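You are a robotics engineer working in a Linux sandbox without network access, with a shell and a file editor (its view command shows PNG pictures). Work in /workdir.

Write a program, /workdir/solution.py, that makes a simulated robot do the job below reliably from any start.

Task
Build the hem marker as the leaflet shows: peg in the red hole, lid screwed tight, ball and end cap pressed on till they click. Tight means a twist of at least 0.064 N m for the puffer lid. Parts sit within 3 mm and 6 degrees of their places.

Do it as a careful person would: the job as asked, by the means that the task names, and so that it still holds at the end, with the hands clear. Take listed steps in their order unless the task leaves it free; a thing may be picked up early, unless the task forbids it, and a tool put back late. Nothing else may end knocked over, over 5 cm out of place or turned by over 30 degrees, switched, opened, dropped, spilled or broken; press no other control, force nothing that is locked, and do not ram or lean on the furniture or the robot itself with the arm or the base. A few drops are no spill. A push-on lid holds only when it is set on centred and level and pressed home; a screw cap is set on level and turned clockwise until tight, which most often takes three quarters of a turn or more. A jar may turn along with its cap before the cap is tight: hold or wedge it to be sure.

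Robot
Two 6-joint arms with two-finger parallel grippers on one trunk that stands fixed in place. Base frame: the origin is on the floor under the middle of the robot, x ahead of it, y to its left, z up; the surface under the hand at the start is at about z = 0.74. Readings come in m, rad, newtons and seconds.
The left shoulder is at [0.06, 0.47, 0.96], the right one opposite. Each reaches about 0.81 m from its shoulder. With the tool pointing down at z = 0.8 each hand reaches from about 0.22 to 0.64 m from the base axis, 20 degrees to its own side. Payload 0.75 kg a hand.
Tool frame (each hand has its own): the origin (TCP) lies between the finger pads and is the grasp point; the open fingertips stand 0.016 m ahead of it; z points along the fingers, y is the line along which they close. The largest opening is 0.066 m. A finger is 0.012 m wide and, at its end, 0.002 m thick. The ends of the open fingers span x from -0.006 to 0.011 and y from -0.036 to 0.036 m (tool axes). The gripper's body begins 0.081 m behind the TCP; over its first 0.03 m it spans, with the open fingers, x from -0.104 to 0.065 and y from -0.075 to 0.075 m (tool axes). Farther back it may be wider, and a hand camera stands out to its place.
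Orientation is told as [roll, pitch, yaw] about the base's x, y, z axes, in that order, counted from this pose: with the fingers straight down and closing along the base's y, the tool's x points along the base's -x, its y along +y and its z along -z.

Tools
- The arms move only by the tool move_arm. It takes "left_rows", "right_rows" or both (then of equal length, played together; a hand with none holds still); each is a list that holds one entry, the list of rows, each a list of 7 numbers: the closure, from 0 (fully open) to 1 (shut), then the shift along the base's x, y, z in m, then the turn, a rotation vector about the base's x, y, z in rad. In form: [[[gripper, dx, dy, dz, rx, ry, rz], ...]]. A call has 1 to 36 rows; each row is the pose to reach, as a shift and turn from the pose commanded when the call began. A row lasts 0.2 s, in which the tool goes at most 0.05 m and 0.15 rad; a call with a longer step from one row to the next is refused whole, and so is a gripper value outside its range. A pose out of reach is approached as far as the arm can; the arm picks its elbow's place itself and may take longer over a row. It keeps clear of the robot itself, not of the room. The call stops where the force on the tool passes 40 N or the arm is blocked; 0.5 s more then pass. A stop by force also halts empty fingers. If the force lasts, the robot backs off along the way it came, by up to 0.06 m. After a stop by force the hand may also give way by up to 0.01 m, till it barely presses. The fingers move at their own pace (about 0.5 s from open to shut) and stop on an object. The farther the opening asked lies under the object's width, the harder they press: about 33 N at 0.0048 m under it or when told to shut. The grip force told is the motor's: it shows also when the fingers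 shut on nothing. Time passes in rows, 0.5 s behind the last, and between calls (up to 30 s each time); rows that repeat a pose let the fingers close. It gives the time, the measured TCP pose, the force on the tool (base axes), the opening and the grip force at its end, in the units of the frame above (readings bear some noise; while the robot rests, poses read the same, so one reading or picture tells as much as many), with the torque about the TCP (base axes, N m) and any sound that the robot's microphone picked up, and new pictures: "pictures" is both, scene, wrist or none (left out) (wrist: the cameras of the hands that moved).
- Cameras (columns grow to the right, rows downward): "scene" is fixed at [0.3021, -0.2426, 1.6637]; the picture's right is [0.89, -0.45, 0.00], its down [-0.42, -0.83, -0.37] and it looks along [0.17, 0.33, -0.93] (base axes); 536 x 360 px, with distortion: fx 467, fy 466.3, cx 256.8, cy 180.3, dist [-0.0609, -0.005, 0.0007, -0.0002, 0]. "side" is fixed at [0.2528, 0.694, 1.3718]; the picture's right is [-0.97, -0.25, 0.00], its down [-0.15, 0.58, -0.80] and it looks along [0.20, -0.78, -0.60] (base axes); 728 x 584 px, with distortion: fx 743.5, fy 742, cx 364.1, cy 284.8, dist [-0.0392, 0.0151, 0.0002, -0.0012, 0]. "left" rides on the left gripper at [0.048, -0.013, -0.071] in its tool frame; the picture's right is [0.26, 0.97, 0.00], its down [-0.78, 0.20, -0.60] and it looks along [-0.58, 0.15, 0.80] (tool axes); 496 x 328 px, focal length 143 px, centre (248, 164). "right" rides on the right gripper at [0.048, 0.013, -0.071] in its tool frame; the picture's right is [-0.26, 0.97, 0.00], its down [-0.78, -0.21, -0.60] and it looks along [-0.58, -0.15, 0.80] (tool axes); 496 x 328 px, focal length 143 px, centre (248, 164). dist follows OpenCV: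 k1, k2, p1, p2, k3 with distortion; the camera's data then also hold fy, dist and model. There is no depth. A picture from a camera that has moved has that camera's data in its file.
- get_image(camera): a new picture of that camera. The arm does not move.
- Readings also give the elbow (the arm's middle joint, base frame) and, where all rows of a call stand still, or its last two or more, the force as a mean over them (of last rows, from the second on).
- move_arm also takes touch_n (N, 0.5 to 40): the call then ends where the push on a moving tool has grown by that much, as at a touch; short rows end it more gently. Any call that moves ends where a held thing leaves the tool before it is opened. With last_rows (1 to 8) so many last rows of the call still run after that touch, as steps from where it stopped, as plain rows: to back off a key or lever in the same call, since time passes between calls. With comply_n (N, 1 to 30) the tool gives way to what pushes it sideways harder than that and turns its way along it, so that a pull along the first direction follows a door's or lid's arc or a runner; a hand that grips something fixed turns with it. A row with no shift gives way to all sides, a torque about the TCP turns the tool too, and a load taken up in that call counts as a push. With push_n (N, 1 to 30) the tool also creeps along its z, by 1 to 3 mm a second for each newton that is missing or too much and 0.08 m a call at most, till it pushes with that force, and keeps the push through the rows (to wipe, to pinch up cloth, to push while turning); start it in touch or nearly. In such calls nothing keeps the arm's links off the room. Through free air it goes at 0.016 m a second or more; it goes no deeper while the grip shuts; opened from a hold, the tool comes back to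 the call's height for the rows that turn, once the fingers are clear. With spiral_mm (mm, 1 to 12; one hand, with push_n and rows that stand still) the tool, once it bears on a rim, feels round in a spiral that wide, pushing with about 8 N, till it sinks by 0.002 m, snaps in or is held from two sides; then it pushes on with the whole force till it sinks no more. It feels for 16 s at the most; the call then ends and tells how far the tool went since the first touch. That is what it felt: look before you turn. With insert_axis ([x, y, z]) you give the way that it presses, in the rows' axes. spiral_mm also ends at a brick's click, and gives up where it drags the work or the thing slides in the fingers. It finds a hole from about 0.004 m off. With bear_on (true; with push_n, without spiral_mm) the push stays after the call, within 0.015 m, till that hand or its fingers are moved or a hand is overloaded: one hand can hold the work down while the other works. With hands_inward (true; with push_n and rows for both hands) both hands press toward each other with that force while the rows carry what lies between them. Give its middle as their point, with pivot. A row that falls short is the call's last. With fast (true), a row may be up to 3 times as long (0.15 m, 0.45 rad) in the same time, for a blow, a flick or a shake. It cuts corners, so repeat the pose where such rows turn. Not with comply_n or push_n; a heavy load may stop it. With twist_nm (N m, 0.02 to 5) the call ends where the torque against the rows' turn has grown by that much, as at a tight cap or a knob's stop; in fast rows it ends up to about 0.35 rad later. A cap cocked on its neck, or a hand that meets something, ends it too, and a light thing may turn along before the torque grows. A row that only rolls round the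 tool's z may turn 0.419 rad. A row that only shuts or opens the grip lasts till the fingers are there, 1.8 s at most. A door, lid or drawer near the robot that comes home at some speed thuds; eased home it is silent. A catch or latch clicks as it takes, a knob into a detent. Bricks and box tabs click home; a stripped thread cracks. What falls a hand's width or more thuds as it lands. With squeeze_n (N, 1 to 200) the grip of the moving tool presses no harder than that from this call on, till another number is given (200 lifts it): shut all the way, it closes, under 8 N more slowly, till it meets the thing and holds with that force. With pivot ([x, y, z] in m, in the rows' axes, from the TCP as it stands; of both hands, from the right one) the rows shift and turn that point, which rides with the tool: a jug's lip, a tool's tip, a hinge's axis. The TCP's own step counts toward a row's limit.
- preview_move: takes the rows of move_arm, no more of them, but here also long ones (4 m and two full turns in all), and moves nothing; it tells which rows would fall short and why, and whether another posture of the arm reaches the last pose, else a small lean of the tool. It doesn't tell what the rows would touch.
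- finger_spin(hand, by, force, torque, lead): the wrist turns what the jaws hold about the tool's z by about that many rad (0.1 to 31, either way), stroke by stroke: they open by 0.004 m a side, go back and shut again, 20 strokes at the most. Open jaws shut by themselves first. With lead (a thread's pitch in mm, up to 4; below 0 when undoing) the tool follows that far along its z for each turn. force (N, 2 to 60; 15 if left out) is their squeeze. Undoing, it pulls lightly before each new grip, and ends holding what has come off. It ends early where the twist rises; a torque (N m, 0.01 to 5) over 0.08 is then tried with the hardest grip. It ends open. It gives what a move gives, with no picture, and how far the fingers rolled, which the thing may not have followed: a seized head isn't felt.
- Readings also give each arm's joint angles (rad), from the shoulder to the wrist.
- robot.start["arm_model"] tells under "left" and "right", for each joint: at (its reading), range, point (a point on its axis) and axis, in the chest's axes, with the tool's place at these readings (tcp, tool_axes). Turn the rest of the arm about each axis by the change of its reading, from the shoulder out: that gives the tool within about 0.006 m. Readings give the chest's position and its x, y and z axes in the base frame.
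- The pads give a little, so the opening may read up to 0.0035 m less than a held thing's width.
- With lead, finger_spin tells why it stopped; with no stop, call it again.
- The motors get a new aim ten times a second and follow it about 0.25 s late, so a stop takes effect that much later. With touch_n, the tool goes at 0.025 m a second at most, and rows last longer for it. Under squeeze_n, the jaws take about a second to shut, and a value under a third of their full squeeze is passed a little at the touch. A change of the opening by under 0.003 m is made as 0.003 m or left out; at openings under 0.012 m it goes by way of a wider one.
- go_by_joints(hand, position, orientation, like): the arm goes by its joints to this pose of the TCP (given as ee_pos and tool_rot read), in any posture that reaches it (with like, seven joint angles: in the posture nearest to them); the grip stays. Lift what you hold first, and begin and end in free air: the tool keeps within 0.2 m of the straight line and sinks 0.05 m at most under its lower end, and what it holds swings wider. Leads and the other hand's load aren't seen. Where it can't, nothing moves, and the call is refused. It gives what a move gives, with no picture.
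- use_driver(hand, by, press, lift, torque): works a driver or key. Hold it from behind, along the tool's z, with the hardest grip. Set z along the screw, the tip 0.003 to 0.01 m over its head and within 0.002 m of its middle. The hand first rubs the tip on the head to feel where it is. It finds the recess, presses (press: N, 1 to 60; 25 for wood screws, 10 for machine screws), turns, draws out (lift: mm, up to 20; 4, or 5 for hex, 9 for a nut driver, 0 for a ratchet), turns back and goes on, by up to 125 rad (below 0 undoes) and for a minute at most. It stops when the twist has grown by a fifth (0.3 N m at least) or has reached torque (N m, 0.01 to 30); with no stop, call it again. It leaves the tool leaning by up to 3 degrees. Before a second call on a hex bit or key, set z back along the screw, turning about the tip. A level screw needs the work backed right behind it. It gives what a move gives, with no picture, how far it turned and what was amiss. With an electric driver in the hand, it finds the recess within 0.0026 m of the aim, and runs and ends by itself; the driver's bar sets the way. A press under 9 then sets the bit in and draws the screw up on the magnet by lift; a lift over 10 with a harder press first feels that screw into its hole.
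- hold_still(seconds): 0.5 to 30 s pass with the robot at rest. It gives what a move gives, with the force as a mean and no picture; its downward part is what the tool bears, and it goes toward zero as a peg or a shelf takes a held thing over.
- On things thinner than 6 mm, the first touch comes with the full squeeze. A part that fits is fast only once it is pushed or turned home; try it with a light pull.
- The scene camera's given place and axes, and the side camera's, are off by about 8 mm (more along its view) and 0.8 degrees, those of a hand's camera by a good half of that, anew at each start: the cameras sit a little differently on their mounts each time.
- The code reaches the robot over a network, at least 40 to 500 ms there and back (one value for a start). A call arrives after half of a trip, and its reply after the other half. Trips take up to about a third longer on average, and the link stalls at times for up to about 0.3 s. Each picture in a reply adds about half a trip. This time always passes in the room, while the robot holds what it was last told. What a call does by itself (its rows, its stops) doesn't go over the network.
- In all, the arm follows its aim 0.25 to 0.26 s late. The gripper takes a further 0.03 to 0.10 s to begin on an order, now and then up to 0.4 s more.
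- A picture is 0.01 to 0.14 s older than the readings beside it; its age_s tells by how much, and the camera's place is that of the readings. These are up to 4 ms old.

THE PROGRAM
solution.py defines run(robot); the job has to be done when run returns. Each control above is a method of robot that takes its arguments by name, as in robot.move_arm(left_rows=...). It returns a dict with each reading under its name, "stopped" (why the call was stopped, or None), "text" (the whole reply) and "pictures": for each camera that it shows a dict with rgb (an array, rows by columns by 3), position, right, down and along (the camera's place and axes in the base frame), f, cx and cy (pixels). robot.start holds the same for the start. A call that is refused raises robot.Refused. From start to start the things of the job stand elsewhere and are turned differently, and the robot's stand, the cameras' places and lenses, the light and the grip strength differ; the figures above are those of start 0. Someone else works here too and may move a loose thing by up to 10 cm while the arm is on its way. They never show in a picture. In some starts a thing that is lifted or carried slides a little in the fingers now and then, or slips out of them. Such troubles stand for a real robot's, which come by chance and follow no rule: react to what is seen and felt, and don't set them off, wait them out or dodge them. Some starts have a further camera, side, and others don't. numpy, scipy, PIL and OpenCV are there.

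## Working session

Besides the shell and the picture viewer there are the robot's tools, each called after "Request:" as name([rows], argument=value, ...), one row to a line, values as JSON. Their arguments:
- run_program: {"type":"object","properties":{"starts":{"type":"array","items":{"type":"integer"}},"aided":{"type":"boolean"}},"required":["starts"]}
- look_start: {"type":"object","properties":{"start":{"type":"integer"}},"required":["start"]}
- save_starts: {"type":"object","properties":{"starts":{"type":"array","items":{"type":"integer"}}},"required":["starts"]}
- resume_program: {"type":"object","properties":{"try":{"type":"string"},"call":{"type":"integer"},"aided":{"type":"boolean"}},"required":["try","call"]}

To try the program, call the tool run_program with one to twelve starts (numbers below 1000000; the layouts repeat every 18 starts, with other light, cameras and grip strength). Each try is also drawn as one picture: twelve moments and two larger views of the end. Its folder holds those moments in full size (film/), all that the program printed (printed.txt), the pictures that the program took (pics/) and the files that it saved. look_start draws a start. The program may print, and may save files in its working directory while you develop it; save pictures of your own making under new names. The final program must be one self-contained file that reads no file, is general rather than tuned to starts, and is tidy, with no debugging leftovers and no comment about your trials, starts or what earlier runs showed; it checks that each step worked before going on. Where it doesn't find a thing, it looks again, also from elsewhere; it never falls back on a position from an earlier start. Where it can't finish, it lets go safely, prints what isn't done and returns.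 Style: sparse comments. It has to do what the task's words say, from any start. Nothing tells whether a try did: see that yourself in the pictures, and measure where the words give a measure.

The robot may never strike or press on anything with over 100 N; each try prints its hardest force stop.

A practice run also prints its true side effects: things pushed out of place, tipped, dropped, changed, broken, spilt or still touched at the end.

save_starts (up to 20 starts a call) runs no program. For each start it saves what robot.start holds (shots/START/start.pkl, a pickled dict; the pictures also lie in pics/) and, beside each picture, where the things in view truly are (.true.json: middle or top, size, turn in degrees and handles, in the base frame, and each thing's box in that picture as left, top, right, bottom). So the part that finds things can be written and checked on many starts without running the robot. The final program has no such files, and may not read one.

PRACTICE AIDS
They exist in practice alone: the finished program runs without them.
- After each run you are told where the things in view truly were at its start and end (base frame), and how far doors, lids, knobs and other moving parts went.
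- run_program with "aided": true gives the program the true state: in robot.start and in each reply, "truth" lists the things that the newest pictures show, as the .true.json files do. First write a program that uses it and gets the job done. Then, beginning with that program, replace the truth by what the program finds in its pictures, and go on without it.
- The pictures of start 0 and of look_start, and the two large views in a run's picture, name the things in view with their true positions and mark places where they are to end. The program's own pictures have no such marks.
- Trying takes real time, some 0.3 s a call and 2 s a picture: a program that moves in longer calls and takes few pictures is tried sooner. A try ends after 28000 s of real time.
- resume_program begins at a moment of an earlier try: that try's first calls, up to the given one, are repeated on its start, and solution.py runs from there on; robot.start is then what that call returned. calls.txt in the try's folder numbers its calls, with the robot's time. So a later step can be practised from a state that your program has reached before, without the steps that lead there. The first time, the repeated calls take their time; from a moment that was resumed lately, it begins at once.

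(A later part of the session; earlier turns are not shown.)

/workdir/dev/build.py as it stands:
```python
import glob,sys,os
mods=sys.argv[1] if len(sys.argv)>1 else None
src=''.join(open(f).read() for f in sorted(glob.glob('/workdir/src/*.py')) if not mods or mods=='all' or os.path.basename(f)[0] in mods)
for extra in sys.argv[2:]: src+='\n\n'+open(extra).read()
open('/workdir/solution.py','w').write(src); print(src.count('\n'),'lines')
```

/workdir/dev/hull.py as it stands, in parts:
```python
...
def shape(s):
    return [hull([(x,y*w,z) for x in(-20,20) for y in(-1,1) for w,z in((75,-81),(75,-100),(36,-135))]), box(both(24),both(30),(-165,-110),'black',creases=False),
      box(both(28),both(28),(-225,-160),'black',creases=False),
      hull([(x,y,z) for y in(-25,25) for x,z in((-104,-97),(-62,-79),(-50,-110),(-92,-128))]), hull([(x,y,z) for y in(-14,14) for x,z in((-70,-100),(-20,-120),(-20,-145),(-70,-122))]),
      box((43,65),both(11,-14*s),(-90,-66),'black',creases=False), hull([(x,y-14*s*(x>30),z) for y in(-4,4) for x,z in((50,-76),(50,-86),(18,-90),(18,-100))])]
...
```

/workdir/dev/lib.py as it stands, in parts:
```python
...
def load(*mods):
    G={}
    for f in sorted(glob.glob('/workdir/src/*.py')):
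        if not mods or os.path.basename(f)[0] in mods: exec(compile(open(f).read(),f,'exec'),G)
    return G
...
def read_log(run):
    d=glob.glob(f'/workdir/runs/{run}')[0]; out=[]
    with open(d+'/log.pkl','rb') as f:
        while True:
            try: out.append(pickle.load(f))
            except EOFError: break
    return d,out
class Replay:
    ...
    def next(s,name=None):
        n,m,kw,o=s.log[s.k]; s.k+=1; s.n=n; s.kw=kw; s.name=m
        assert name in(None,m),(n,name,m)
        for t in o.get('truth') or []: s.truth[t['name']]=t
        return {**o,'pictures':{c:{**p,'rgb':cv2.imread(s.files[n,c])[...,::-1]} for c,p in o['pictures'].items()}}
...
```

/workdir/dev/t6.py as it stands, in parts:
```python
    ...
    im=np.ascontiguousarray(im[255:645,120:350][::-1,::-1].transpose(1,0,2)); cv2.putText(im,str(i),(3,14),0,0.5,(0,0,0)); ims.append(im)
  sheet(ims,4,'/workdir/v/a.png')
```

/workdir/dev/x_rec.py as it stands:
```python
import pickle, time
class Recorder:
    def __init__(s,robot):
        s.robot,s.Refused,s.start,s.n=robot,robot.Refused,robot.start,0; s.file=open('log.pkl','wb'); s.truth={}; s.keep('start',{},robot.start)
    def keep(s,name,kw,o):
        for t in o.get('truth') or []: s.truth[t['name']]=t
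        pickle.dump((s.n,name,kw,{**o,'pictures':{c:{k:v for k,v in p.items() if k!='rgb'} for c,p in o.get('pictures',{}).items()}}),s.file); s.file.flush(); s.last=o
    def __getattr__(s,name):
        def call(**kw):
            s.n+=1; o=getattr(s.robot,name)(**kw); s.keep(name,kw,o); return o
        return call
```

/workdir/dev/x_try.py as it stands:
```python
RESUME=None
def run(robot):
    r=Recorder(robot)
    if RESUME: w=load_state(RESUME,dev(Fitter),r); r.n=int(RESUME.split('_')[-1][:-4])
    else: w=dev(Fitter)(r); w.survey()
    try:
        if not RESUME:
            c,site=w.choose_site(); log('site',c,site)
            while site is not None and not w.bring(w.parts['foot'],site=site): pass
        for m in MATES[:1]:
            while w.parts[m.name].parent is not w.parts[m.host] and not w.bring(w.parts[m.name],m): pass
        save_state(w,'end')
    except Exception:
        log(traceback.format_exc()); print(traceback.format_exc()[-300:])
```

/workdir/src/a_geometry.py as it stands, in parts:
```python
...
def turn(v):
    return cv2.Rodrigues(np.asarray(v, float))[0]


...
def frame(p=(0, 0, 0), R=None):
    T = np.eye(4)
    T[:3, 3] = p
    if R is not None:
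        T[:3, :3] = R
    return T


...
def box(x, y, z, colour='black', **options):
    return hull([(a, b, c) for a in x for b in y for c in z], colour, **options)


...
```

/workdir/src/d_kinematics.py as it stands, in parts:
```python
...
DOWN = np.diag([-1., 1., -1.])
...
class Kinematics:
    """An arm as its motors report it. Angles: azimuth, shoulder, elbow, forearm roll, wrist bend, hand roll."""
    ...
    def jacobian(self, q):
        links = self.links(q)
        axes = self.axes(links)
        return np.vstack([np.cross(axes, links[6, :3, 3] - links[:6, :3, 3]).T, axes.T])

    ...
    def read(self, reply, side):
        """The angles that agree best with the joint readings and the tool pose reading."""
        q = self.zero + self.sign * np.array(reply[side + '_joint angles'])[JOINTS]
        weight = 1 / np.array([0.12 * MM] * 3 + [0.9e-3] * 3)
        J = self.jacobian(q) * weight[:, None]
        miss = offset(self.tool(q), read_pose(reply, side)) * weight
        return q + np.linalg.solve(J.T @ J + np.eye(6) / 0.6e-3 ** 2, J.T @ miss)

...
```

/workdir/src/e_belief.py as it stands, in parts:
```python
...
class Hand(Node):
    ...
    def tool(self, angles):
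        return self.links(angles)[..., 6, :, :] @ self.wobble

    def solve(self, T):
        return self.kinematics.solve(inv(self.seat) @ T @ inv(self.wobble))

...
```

Request:
run_program(starts=[13,6], aided=true)

```text
start 13: the program ran to its end; ended at 55 s after 26 calls; force stops 0; side effects: none; picture: runs/013_start13/film.png
truly, at the start (base frame, m): marker foot middle [0.466, -0.092, 0.76], turned -85.0 degrees; marker rule middle [0.335, -0.069, 0.76], turned 173.0 degrees; height peg middle [0.355, 0.159, 0.761], turned -46.0 degrees; marker slider middle [0.462, 0.184, 0.761], turned 11.0 degrees; chalk puffer middle [0.371, -0.216, 0.762], turned -51.0 degrees; chalk cartridge middle [0.511, -0.244, 0.762], turned 162.0 degrees; puffer lid middle [0.454, -0.213, 0.754], turned -93.0 degrees; puffer ball middle [0.376, -0.305, 0.759], turned 130.0 degrees; end cap middle [0.393, 0.017, 0.748], turned 40.0 degrees; rule rest middle [0.336, -0.065, 0.747], turned -97.0 degrees; hem marker leaflet middle [0.648, 0.052, 0.873], turned -90.0 degrees; largest tulle tier middle [0.48, -0.46, 0.796], turned 90.0 degrees; neck ruff middle [0.295, -0.445, 0.745], turned 90.0 degrees; model bodice middle [0.284, -0.545, 0.78], turned -90.0 degrees
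truly, at the end (base frame, m): marker foot middle [0.466, -0.092, 0.76], turned -85.0 degrees; marker rule middle [0.335, -0.069, 0.76], turned 173.0 degrees; height peg middle [0.355, 0.159, 0.761], turned -46.0 degrees; marker slider middle [0.462, 0.184, 0.761], turned 11.0 degrees; chalk puffer middle [0.371, -0.216, 0.762], turned -51.0 degrees; chalk cartridge middle [0.511, -0.244, 0.762], turned 162.0 degrees; puffer lid middle [0.454, -0.213, 0.754], turned -93.0 degrees; puffer ball middle [0.376, -0.305, 0.759], turned 130.0 degrees; end cap middle [0.393, 0.017, 0.748], turned 40.0 degrees; model bodice middle [0.284, -0.545, 0.78], turned -90.0 degrees; neck ruff middle [0.295, -0.445, 0.745], turned 90.0 degrees; neck finial middle [0.355, -0.605, 0.753], turned 90.0 degrees; satin sash middle [0.28, -0.63, 0.754], turned 90.0 degrees; largest tulle tier middle [0.48, -0.46, 0.796], turned 90.0 degrees; large tulle tier middle [0.49, -0.645, 0.786], turned 90.0 degrees; model form foot middle [0.35, -0.805, 0.756], turned -90.0 degrees
art.name,arm.side,'z',(T@g.T)[:3,2].round(1),'at',T[:3,3]*1e3,'t %.0f cpu %.0f'%(s.robot.last['clock'],time.process_time())); super().pick(arm,part,T,g)
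                                                                                                           ~~~~~~~~~~~~^^^^^^^^^
KeyError: 'clock'

start 6: the program ran to its end; ended at 53 s after 26 calls; force stops 0; side effects: none; picture: runs/013_start6/film.png
truly, at the start (base frame, m): marker foot middle [0.509, 0.02, 0.76], turned -89.0 degrees; marker rule middle [0.362, 0.046, 0.76], turned 179.0 degrees; height peg middle [0.402, 0.14, 0.761], turned -79.0 degrees; marker slider middle [0.483, 0.233, 0.761], turned -167.0 degrees; chalk puffer middle [0.344, -0.221, 0.762], turned 168.0 degrees; chalk cartridge middle [0.489, 0.132, 0.762], turned 45.0 degrees; puffer lid middle [0.38, -0.126, 0.754], turned -31.0 degrees; puffer ball middle [0.526, -0.122, 0.759], turned 154.0 degrees; end cap middle [0.546, 0.169, 0.748], turned -103.0 degrees; rule rest middle [0.362, 0.05, 0.747], turned -91.0 degrees; largest tulle tier middle [0.48, -0.41, 0.796], turned 90.0 degrees; neck ruff middle [0.295, -0.395, 0.745], turned 90.0 degrees; hem marker leaflet middle [0.682, 0.035, 0.873], turned -90.0 degrees; model bodice middle [0.284, -0.495, 0.78], turned -90.0 degrees
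truly, at the end (base frame, m): marker foot middle [0.509, 0.02, 0.76], turned -89.0 degrees; marker rule middle [0.362, 0.046, 0.76], turned 179.0 degrees; height peg middle [0.402, 0.14, 0.761], turned -79.0 degrees; marker slider middle [0.483, 0.233, 0.761], turned -167.0 degrees; chalk puffer middle [0.344, -0.221, 0.762], turned 168.0 degrees; chalk cartridge middle [0.489, 0.132, 0.762], turned 45.0 degrees; puffer lid middle [0.38, -0.126, 0.754], turned -31.0 degrees; puffer ball middle [0.526, -0.122, 0.759], turned 154.0 degrees; end cap middle [0.546, 0.169, 0.748], turned -103.0 degrees; model bodice middle [0.284, -0.495, 0.78], turned -90.0 degrees; satin sash middle [0.28, -0.58, 0.754], turned 90.0 degrees; neck finial middle [0.355, -0.555, 0.753], turned 90.0 degrees; neck ruff middle [0.295, -0.395, 0.745], turned 90.0 degrees; largest tulle tier middle [0.48, -0.41, 0.796], turned 90.0 degrees; large tulle tier middle [0.49, -0.595, 0.786], turned 90.0 degrees; model form foot middle [0.35, -0.755, 0.756], turned -90.0 degrees
art.name,arm.side,'z',(T@g.T)[:3,2].round(1),'at',T[:3,3]*1e3,'t %.0f cpu %.0f'%(s.robot.last['clock'],time.process_time())); super().pick(arm,part,T,g)
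                                                                                                           ~~~~~~~~~~~~^^^^^^^^^
KeyError: 'clock'
```

```bash
cd /workdir && cat runs/013_start13/dev.txt | cut -c1-200 | head -20; python3 -c "
import sys; sys.path.insert(0,'dev')
from lib import *
d,L=read_log('013_start13'); print(list(L[5][3].keys())); print(L[5][3]['text'][:600])"; tail -3 runs/013_start13/calls.txt | cut -c1-200
```

```text
11 look l rul 0.87/264 peg 0.92/38 sli 0.87/154
13 look l foo 0.86/151 rul 0.83/33 peg 0.91/53 sli 0.94/235 puf 0.89/55 lid 0.94/21 cap 0.81/16
22 look r foo 0.96/206 rul 1.00/248 peg 0.95/66 sli 0.95/71 puf 0.96/137 car 0.85/21 lid 0.95/41 bal 0.95/53 cap 1.00/23
24 look r foo 0.97/254 rul 0.94/71 peg 0.96/19 sli 0.96/90 puf 0.96/167 car 0.91/32 lid 0.99/61
26 look s foo 0.96/197 rul 0.81/123 peg 0.63/22 sli 0.82/99 puf 0.85/72 lid 0.99/28 bal 0.93/29
site 12.461416954344843 None
STATE 26 rule
Traceback (most recent call last):
  File "solution.py", line 1880, in run
    while w.parts[m.name].parent is not w.parts[m.host] and not w.bring(w.parts[m.name],m): pass
                                                                ~~~~~~~^^^^^^^^^^^^^^^^^^^
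  File "solution.py", line 1866, in bring
    save_state(s,part.name); return super().bring(part,*a,**k)
                                    ~~~~~~~~~~~~~^^^^^^^^^^^^^
  File "solution.py", line 1790, in bring
    self.pick(arm, part, T, grasp)
    ~~~~~~~~~^^^^^^^^^^^^^^^^^^^^^
  File "solution.py", line 1859, in pick
    log(s.robot.n,'PICK',part.name,arm.side,'z',(T@g.T)[:3,2].round(1),'at',T[:3,3]*1e3,'t %.0f cpu %.0f'%(s.robot.last['clock'],time.process_time())); super().pick(arm,part,T,g)
                                                                                                           ~~~~~~~~~~~~^^^^^^^^^
['stopped', 'text', 'clock', 'left_ee_pos', 'left_tool_rot', 'left_wrist_force', 'left_mean force', 'left_wrist_torque', 'left_width', 'left_grasp_force', 'left_joint angles', 'left_elbow', 'right_ee_pos', 'right_tool_rot', 'right_wrist_force', 'right_mean force', 'right_wrist_torque', 'right_width', 'right_grasp_force', 'right_joint angles', 'right_elbow', "left joints allow a turn about the tool's z of", 'chest position', 'chest axes', 'truth', 'pictures']
clock: 12.4
left_ee_pos: [0.3603, 0.1688, 0.931]
left_tool_rot: [-0.002, 0.002, -0.295]
left_wrist_force: [-3.0, 3.7, 1.0]
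left_mean force: [-3.05, 3.6, -0.42]
left_wrist_torque: [0.07, 0.07, -0.09]
left_width: 0.0198
left_grasp_force: 0.1
left_joint angles: [0.785, 0.29, 0.0, 1.62, 0.003, 1.234, 0.489]
left_elbow: [0.1609, 0.3691, 1.2302]
right_ee_pos: [0.2797, -0.4882, 1.0365]
right_tool_rot: [-0.003, 0.014, 0.0]
right_wrist_force: [2.0, 0.9, 1.1]
right_mean force: [1.81, 0.49, 1.22]
right_wrist_torque: [-0.01, 0.07, -0.09]
right_width: 0.0659
right_grasp_force: 0.0
right_joint angles: [-0.0
24 48.5 s get_image
25 54.3 s move_arm
26 54.5 s get_image
```

```bash
cd /workdir && sed -i "s/s.file.flush(); s.last=o/s.file.flush(); s.last=o; s.clock=o.get('clock',s.__dict__.get('clock'))/" dev/x_rec.py && sed -i "s/s.robot.last\['clock'\]/s.robot.clock/" dev/x_dev.py && sed -i "s/print(traceback.format_exc()\[-300:\])/print(traceback.format_exc().splitlines()[-1])/" dev/x_try.py && python3 dev/build.py all dev/x_rec.py dev/x_dev.py dev/x_try.py
```

```text
1883 lines
```

Request:
run_program(starts=[13,6], aided=true)

```text
start 13: the program ran to its end; ended at 99 s after 36 calls; force stops 0; side effects: marker rule is still touched; picture: runs/014_start13/film.png
truly, at the start (base frame, m): marker foot middle [0.466, -0.092, 0.76], turned -85.0 degrees; marker rule middle [0.335, -0.069, 0.76], turned 173.0 degrees; height peg middle [0.355, 0.159, 0.761], turned -46.0 degrees; marker slider middle [0.462, 0.184, 0.761], turned 11.0 degrees; chalk puffer middle [0.371, -0.216, 0.762], turned -51.0 degrees; chalk cartridge middle [0.511, -0.244, 0.762], turned 162.0 degrees; puffer lid middle [0.454, -0.213, 0.754], turned -93.0 degrees; puffer ball middle [0.376, -0.305, 0.759], turned 130.0 degrees; end cap middle [0.393, 0.017, 0.748], turned 40.0 degrees; rule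 rest middle [0.336, -0.065, 0.747], turned -97.0 degrees; hem marker leaflet middle [0.648, 0.052, 0.873], turned -90.0 degrees; largest tulle tier middle [0.48, -0.46, 0.796], turned 90.0 degrees; neck ruff middle [0.295, -0.445, 0.745], turned 90.0 degrees; model bodice middle [0.284, -0.545, 0.78], turned -90.0 degrees
truly, at the end (base frame, m): marker foot middle [0.466, -0.092, 0.76], turned -85.0 degrees; marker rule middle [0.478, -0.07, 0.895], turned -87.0 degrees; height peg middle [0.355, 0.159, 0.761], turned -46.0 degrees; marker slider middle [0.462, 0.184, 0.761], turned 11.0 degrees; chalk puffer middle [0.371, -0.216, 0.762], turned -51.0 degrees; chalk cartridge middle [0.511, -0.244, 0.762], turned 162.0 degrees; puffer lid middle [0.454, -0.213, 0.754], turned -93.0 degrees; puffer ball middle [0.376, -0.305, 0.759], turned 130.0 degrees; end cap middle [0.393, 0.017, 0.748], turned 40.0 degrees; rule rest middle [0.336, -0.065, 0.747], turned -97.0 degrees; hem marker leaflet middle [0.648, 0.052, 0.873], turned -90.0 degrees; largest tulle tier middle [0.48, -0.46, 0.796], turned 90.0 degrees; neck ruff middle [0.295, -0.445, 0.745], turned 90.0 degrees
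AttributeError: 'NoneType' object has no attribute 'side'

start 6: the program ran to its end; ended at 140 s after 53 calls; force stops 0; side effects: marker rule is still touched; picture: runs/014_start6/film.png
truly, at the start (base frame, m): marker foot middle [0.509, 0.02, 0.76], turned -89.0 degrees; marker rule middle [0.362, 0.046, 0.76], turned 179.0 degrees; height peg middle [0.402, 0.14, 0.761], turned -79.0 degrees; marker slider middle [0.483, 0.233, 0.761], turned -167.0 degrees; chalk puffer middle [0.344, -0.221, 0.762], turned 168.0 degrees; chalk cartridge middle [0.489, 0.132, 0.762], turned 45.0 degrees; puffer lid middle [0.38, -0.126, 0.754], turned -31.0 degrees; puffer ball middle [0.526, -0.122, 0.759], turned 154.0 degrees; end cap middle [0.546, 0.169, 0.748], turned -103.0 degrees; rule rest middle [0.362, 0.05, 0.747], turned -91.0 degrees; largest tulle tier middle [0.48, -0.41, 0.796], turned 90.0 degrees; neck ruff middle [0.295, -0.395, 0.745], turned 90.0 degrees; hem marker leaflet middle [0.682, 0.035, 0.873], turned -90.0 degrees; model bodice middle [0.284, -0.495, 0.78], turned -90.0 degrees
truly, at the end (base frame, m): marker foot middle [0.491, -0.006, 0.76], turned -104.0 degrees; marker rule middle [0.496, 0.014, 0.897], turned -14.0 degrees; height peg middle [0.402, 0.14, 0.761], turned -79.0 degrees; marker slider middle [0.483, 0.233, 0.761], turned -167.0 degrees; chalk puffer middle [0.344, -0.221, 0.762], turned 168.0 degrees; chalk cartridge middle [0.489, 0.132, 0.762], turned 45.0 degrees; puffer lid middle [0.38, -0.126, 0.754], turned -31.0 degrees; puffer ball middle [0.526, -0.122, 0.759], turned 154.0 degrees; end cap middle [0.546, 0.169, 0.748], turned -103.0 degrees; hem marker leaflet middle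 [0.682, 0.035, 0.873], turned -90.0 degrees; rule rest middle [0.362, 0.05, 0.747], turned -90.0 degrees; largest tulle tier middle [0.48, -0.41, 0.796], turned 90.0 degrees
AttributeError: 'NoneType' object has no attribute 'side'
```

```bash
cd /workdir && for s in 13 6; do grep -v '^ \|^Trace' runs/014_start$s/dev.txt | cut -c1-200 | tail -n +6; done; ls runs/014_start6/*.png
```

```text
site 12.462274892696056 None
STATE 26 rule
26 PICK rule right z [ 0.   0.1 -1. ] at [347.6  30.6 759.8] t 54 cpu 25
28 look r foo 0.94/655 rul 0.96/191 puf 0.95/76 bal 0.58/30
30 look r foo 0.96/457 rul 0.96/266 puf 0.94/90 bal 0.79/21
34 look r foo 0.94/636 rul 0.92/260 car 1.00/34
34 held [ 0.5  0.2  0.9  0.1 -0.4 -0.3] width 19.0
34 FIT rule
AttributeError: 'NoneType' object has no attribute 'side'

site 15.94560550484281 [[-0.2  1.   0.   0.5]
STATE 26 foot
26 PICK foot left z [ 0.6  0.  -0.8] at [511.3  25.2 740. ] t 54 cpu 25
29 look l foo 0.92/363 rul 0.99/200 sli 0.98/228 car 0.94/49 bal 0.84/69 cap 0.98/46
31 look l foo 0.91/441 rul 0.95/193 sli 0.97/88 car 0.96/39 bal 0.92/82 cap 0.95/58
35 look l foo 0.92/427 rul 0.98/56 sli 0.98/112 car 1.00/56 bal 0.89/104 cap 0.92/64
35 held [-0.8 -0.1  1.6  0.4 -1.3 -0.1] width 30.0
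35 PUT foot [450.4 -29.6 740. ] up [0. 0. 1.]
37 look l foo 0.95/407 rul 0.94/68 peg 0.95/101 puf 0.89/169 car 1.00/94 bal 0.76/123 cap 0.96/27
41 look l foo 0.91/318 rul 0.92/77 sli 0.96/18 puf 0.99/58 car 0.93/69 bal 0.82/68 cap 0.94/52
STATE 41 rule
41 PICK rule right z [-0.   0.5 -0.9] at [362.3 156.  759.8] t 101 cpu 28
45 look r foo 0.65/363 rul 0.99/266 lid 0.91/87
47 look r foo 0.81/193 rul 0.99/283 lid 1.00/28
51 look r foo 0.81/214 rul 0.98/282 peg 0.89/80 car 1.00/24 lid 1.00/28
51 held [ 1.9  0.  -1.  -0.5  0.  -0. ] width 19.0
51 FIT rule
AttributeError: 'NoneType' object has no attribute 'side'

runs/014_start6/film.png
runs/014_start6/look_011_left.png
runs/014_start6/look_013_left.png
runs/014_start6/look_022_right.png
runs/014_start6/look_024_right.png
runs/014_start6/look_026_scene.png
runs/014_start6/look_029_left.png
runs/014_start6/look_031_left.png
runs/014_start6/look_035_left.png
runs/014_start6/look_037_left.png
runs/014_start6/look_041_left.png
runs/014_start6/look_045_right.png
runs/014_start6/look_047_right.png
runs/014_start6/look_051_right.png
```

```bash
cd /workdir && cat > dev/show.py <<'E'
import sys,glob,cv2,numpy as np
run=glob.glob('/workdir/runs/'+sys.argv[1])[0]; z=float(sys.argv[2]); ims=[]
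for a in sys.argv[3:]:
    a=a.split('@'); box=[int(x) for x in a[1].split(',')] if len(a)>1 else None
    for f in sorted(glob.glob(f'{run}/look_{int(a[0].rstrip("lrs")):03d}_{a[0][-1] if a[0][-1] in "lrs" else ""}*.png')):
        im=cv2.imread(f)
        if box: im=cv2.warpAffine(im,np.array([[1,0,box[2]-2*box[0]],[0,1,box[2]-2*box[1]]],float),(2*box[2],2*box[2]))
        im=cv2.resize(im,None,fx=z,fy=z,interpolation=cv2.INTER_AREA if z<1 else cv2.INTER_NEAREST); cv2.putText(im,f.split('look_')[1][:-4],(3,14),0,0.5,(0,255,255)); ims.append(im)
h,w=max(i.shape[0] for i in ims),max(i.shape[1] for i in ims); c=max(1,min(len(ims),1500//w)); W=np.zeros((-(-len(ims)//c)*h,c*w,3),np.uint8)
for k,im in enumerate(ims): W[k//c*h:k//c*h+im.shape[0],k%c*w:k%c*w+im.shape[1]]=im
cv2.imwrite('/workdir/v/a.png',W)
E
python3 dev/show.py 014_start6 0.7 37 41 45 51; python3 -c "
import sys; sys.path.insert(0,'dev')
from lib import *
d,L=read_log('014_start6'); last=None
for n,m,kw,o in L:
    for t in o.get('truth') or []:
        if t['name']=='marker foot' and t!=last: print(n,t['centre'],t['yaw']); last=t"
```

```text
0 [0.509, 0.02, 0.76] -89.0
34 [0.503, 0.027, 0.762] -89.0
36 [0.449, -0.024, 0.762] -101.0
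38 [0.44, -0.044, 0.761] -103.0
39 [0.44, -0.044, 0.76] -103.0
44 [0.491, -0.006, 0.76] -104.0
```

View /workdir/v/a.png

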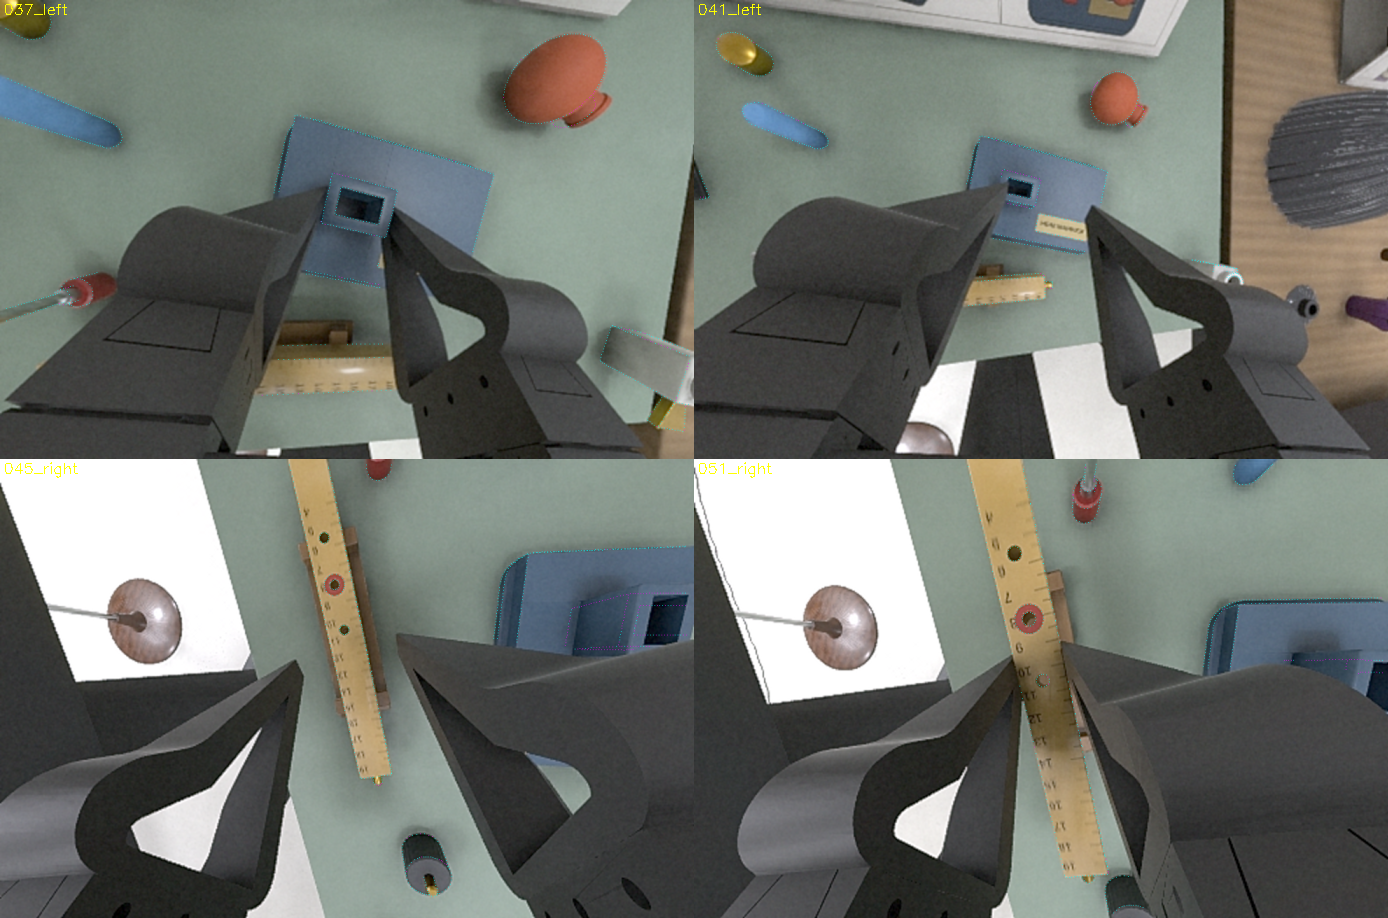

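```bash
cd /workdir && cat > dev/calls.py <<'E'
import sys; sys.path.insert(0,'/workdir/dev')
from lib import *
d,L=read_log(sys.argv[1]); a,b=int(sys.argv[2]),int(sys.argv[3]); np.set_printoptions(precision=1); names=sys.argv[4:]; last={}
for n,m,kw,o in L:
    tr=''
    for t in o.get('truth') or []:
        if any(x in t['name'].split()[-1] for x in names) and t!=last.get(t['name']): tr+=' | %s %s %d %s'%(t['name'].split()[-1],(np.array(t['centre'])*1e3).astype(int),t['yaw'],t.get('tilt')); last[t['name']]=t
    if a<=n<=b and (m!='get_image' or tr):
        s=next((k[:-5] for k in kw if k.endswith('_rows') and k!='last_rows'),kw.get('hand'))
        if s: r=np.array(kw[s+'_rows'][0]) if m=='move_arm' else np.zeros((1,7)); print(n,s[0],len(r),'g%.2f'%r[-1,0],r[-1,1:4]*1e3,'->',np.array(o[s+'_ee_pos'])*1e3,'w%.1f'%(o[s+'_width']*1e3),'F',np.array(o.get(s+'_mean force',o[s+'_wrist_force'])).round(),o['stopped'] or '',tr)
        else: print(n,m,tr)
E
python3 dev/calls.py 014_start6 28 46 foot
```

```text
28 l 18 g0.15 [ -40.7 -196.3 -106.4] -> [466.6  37.7 811.2] w55.5 F [-4.  6.  2.]  
30 l 6 g0.15 [ 21.3   5.  -22.5] -> [484.1  39.3 789.7] w55.5 F [-4.  6.  1.]  
32 l 8 g0.33 [ 10.   -0.1 -14.8] -> [493.3  40.2 772.9] w43.7 F [-4.  6.  3.]  
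33 l 4 g1.00 [0. 0. 0.] -> [493.5  39.8 772.8] w30.0 F [-6.  6.  3.]  
34 l 7 g1.00 [-0.9  1.1 40.8] -> [488.2  46.1 775.8] w30.0 F [ 10. -13. -14.]   | foot [503  27 762] -89 1
36 l 7 g1.00 [-56.2 -70.   25.1] -> [439.3  -4.8 777.9] w30.0 F [  9. -13. -19.]   | foot [449 -24 762] -101 2
38 l 8 g1.00 [ -3.1  -6.8 -41. ] -> [430.7 -24.  777.3] w30.0 F [-5.  9. -8.]   | foot [440 -44 761] -103 1
39 l 4 g0.33 [0. 0. 0.] -> [433.7 -28.9 781.4] w44.1 F [-1.  2. -3.]   | foot [440 -44 760] -103 0
40 l 9 g0.33 [-29.5   1.2  59.4] -> [412.1 -33.4 845.1] w44.1 F [ 4. -6. -3.]  
42 l 30 g0.33 [ 18.2 411.3 158.9] -> [ 429.5  370.4 1018.9] w44.1 F [ 4. -1.  1.]  
43 l 20 g0.33 [-145.1  101.7   20.5] -> [ 282.8  473.7 1047. ] w44.1 F [3. 1. 2.]  
44 r 30 g0.30 [  84.5  529.6 -235.1] -> [355.9  21.2 797.6] w45.6 F [-3. -6.  2.]   | foot [491  -6 760] -104 0
46 r 6 g0.30 [ -1.7  16.4 -22.2] -> [355.1  37.9 775.5] w45.6 F [-4. -6.  2.]  
```

```bash
cd /workdir/dev && cat > t.py <<'E'
from t_survey import *
d,L=read_log('014_start6'); st=L[0][3]; K={s:Kinematics(st,s) for s in('left','right')}; cmd={}
np.set_printoptions(precision=2)
for n,m,kw,o in L:
    if m=='go_by_joints': cmd[kw['hand']]=frame(kw['position'],DOWN)
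    if m=='move_arm':
        s='left' if 'left_rows' in kw else 'right'; r=np.array(kw[s+'_rows'][0][-1]); k=K[s]
        cmd[s]=frame(cmd[s][:3,3]+r[1:4],turn(r[4:])@cmd[s][:3,:3]); q=k.read(o,s); qa=k.solve(cmd[s])
        F=np.r_[o.get(s+'_mean force',o[s+'_wrist_force']),o[s+'_wrist_torque']]; J=k.jacobian(q)
        if 27<n<53: print(n,s[0],'aim-q mrad',((qa[0]-q)*1e3).round().astype(int),'tau',J.T@F,'load',k.load(q)[1:3],'reach %.3f'%k.solve(k.tool(q))[1],'dq/dW',(J.T@[0,0,-1,0,0,0])[[1,2,4]])
E
python3 t.py
```

```text
28 l aim-q mrad [ -5 -11 -14   6   1   6] tau [ 0.59 -0.1   1.5  -0.26  1.1  -0.09] load [8.66 3.47] reach 0.517 dq/dW [0.59 0.33 0.03]
30 l aim-q mrad [  3 -10 -12  10  -2  -6] tau [ 0.99  0.54  2.   -0.15  1.34 -0.  ] load [8.88 3.45] reach 0.526 dq/dW [0.6  0.33 0.03]
32 l aim-q mrad [  4 -12 -17   5   2  -5] tau [ 0.65 -0.23  1.42 -0.15  1.17 -0.02] load [8.99 3.43] reach 0.531 dq/dW [0.6  0.33 0.03]
33 l aim-q mrad [  4 -13 -14   5   0  -3] tau [-0.03 -0.25  1.63 -0.23  0.94  0.14] load [9.   3.43] reach 0.532 dq/dW [0.6  0.33 0.03]
34 l aim-q mrad [  4 -82  -5   3   4  10] tau [-1.58  5.34 -0.82 -0.42 -2.76 -0.13] load [8.94 3.42] reach 0.531 dq/dW [0.6  0.32 0.03]
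36 l aim-q mrad [ -18 -104  -27    3   -6   15] tau [-0.73  8.71  1.27 -0.62 -1.94 -0.11] load [8.96 3.45] reach 0.531 dq/dW [0.6  0.33 0.04]
38 l aim-q mrad [ -2 -32 -35  13  -8  -2] tau [ 0.89  7.06  6.25 -0.76  2.41  0.08] load [9.07 3.51] reach 0.537 dq/dW [0.61 0.34 0.05]
39 l aim-q mrad [ -1 -33 -26  -1   7   4] tau [ 0.2   2.28  1.68 -0.24  0.54  0.01] load [9.11 3.54] reach 0.538 dq/dW [0.62 0.34 0.05]
40 l aim-q mrad [ -6 -43   2  -6   4   4] tau [-0.48  0.76 -1.2   0.12 -1.12  0.06] load [8.74 3.67] reach 0.525 dq/dW [0.61 0.36 0.06]
42 l aim-q mrad [  4 -24  -4   1   5  -9] tau [-0.23 -0.04 -1.15  0.04 -0.8   0.06] load [4.82 3.88] reach 0.425 dq/dW [0.38 0.34 0.04]
43 l aim-q mrad [ 7 -9 -1 -4 -5  0] tau [ 0.1  -0.27 -1.44  0.04 -0.76  0.04] load [2.05 3.85] reach 0.355 dq/dW [0.22 0.31 0.01]
44 r aim-q mrad [  5  -8 -22   1  -1  11] tau [ 0.03 -0.31  1.42 -0.22  1.03 -0.08] load [8.37 3.35] reach 0.500 dq/dW [0.57 0.32 0.05]
46 r aim-q mrad [  7 -10 -18  -2  -2  -2] tau [ 0.48  0.21  1.84 -0.11  1.24  0.02] load [8.63 3.34] reach 0.512 dq/dW [0.58 0.32 0.05]
48 r aim-q mrad [  3  -5 -21   1   1  -6] tau [ 0.11 -0.19  1.25 -0.06  0.86  0.04] load [8.78 3.34] reach 0.519 dq/dW [0.59 0.32 0.05]
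49 r aim-q mrad [  3  -7 -19  -2   0  -3] tau [ 0.25 -0.01  1.61 -0.09  1.07  0.05] load [8.78 3.34] reach 0.519 dq/dW [0.59 0.32 0.05]
50 r aim-q mrad [ -5 -42 -11   3  -2   0] tau [ 0.17  1.77  0.61 -0.12 -0.09 -0.06] load [8.73 3.46] reach 0.520 dq/dW [0.59 0.33 0.06]
52 r aim-q mrad [ -4 -37  -7   7   3  -5] tau [-0.56  1.1  -1.21  0.22 -1.1   0.04] load [8.78 3.73] reach 0.513 dq/dW [0.62 0.37 0.02]
```

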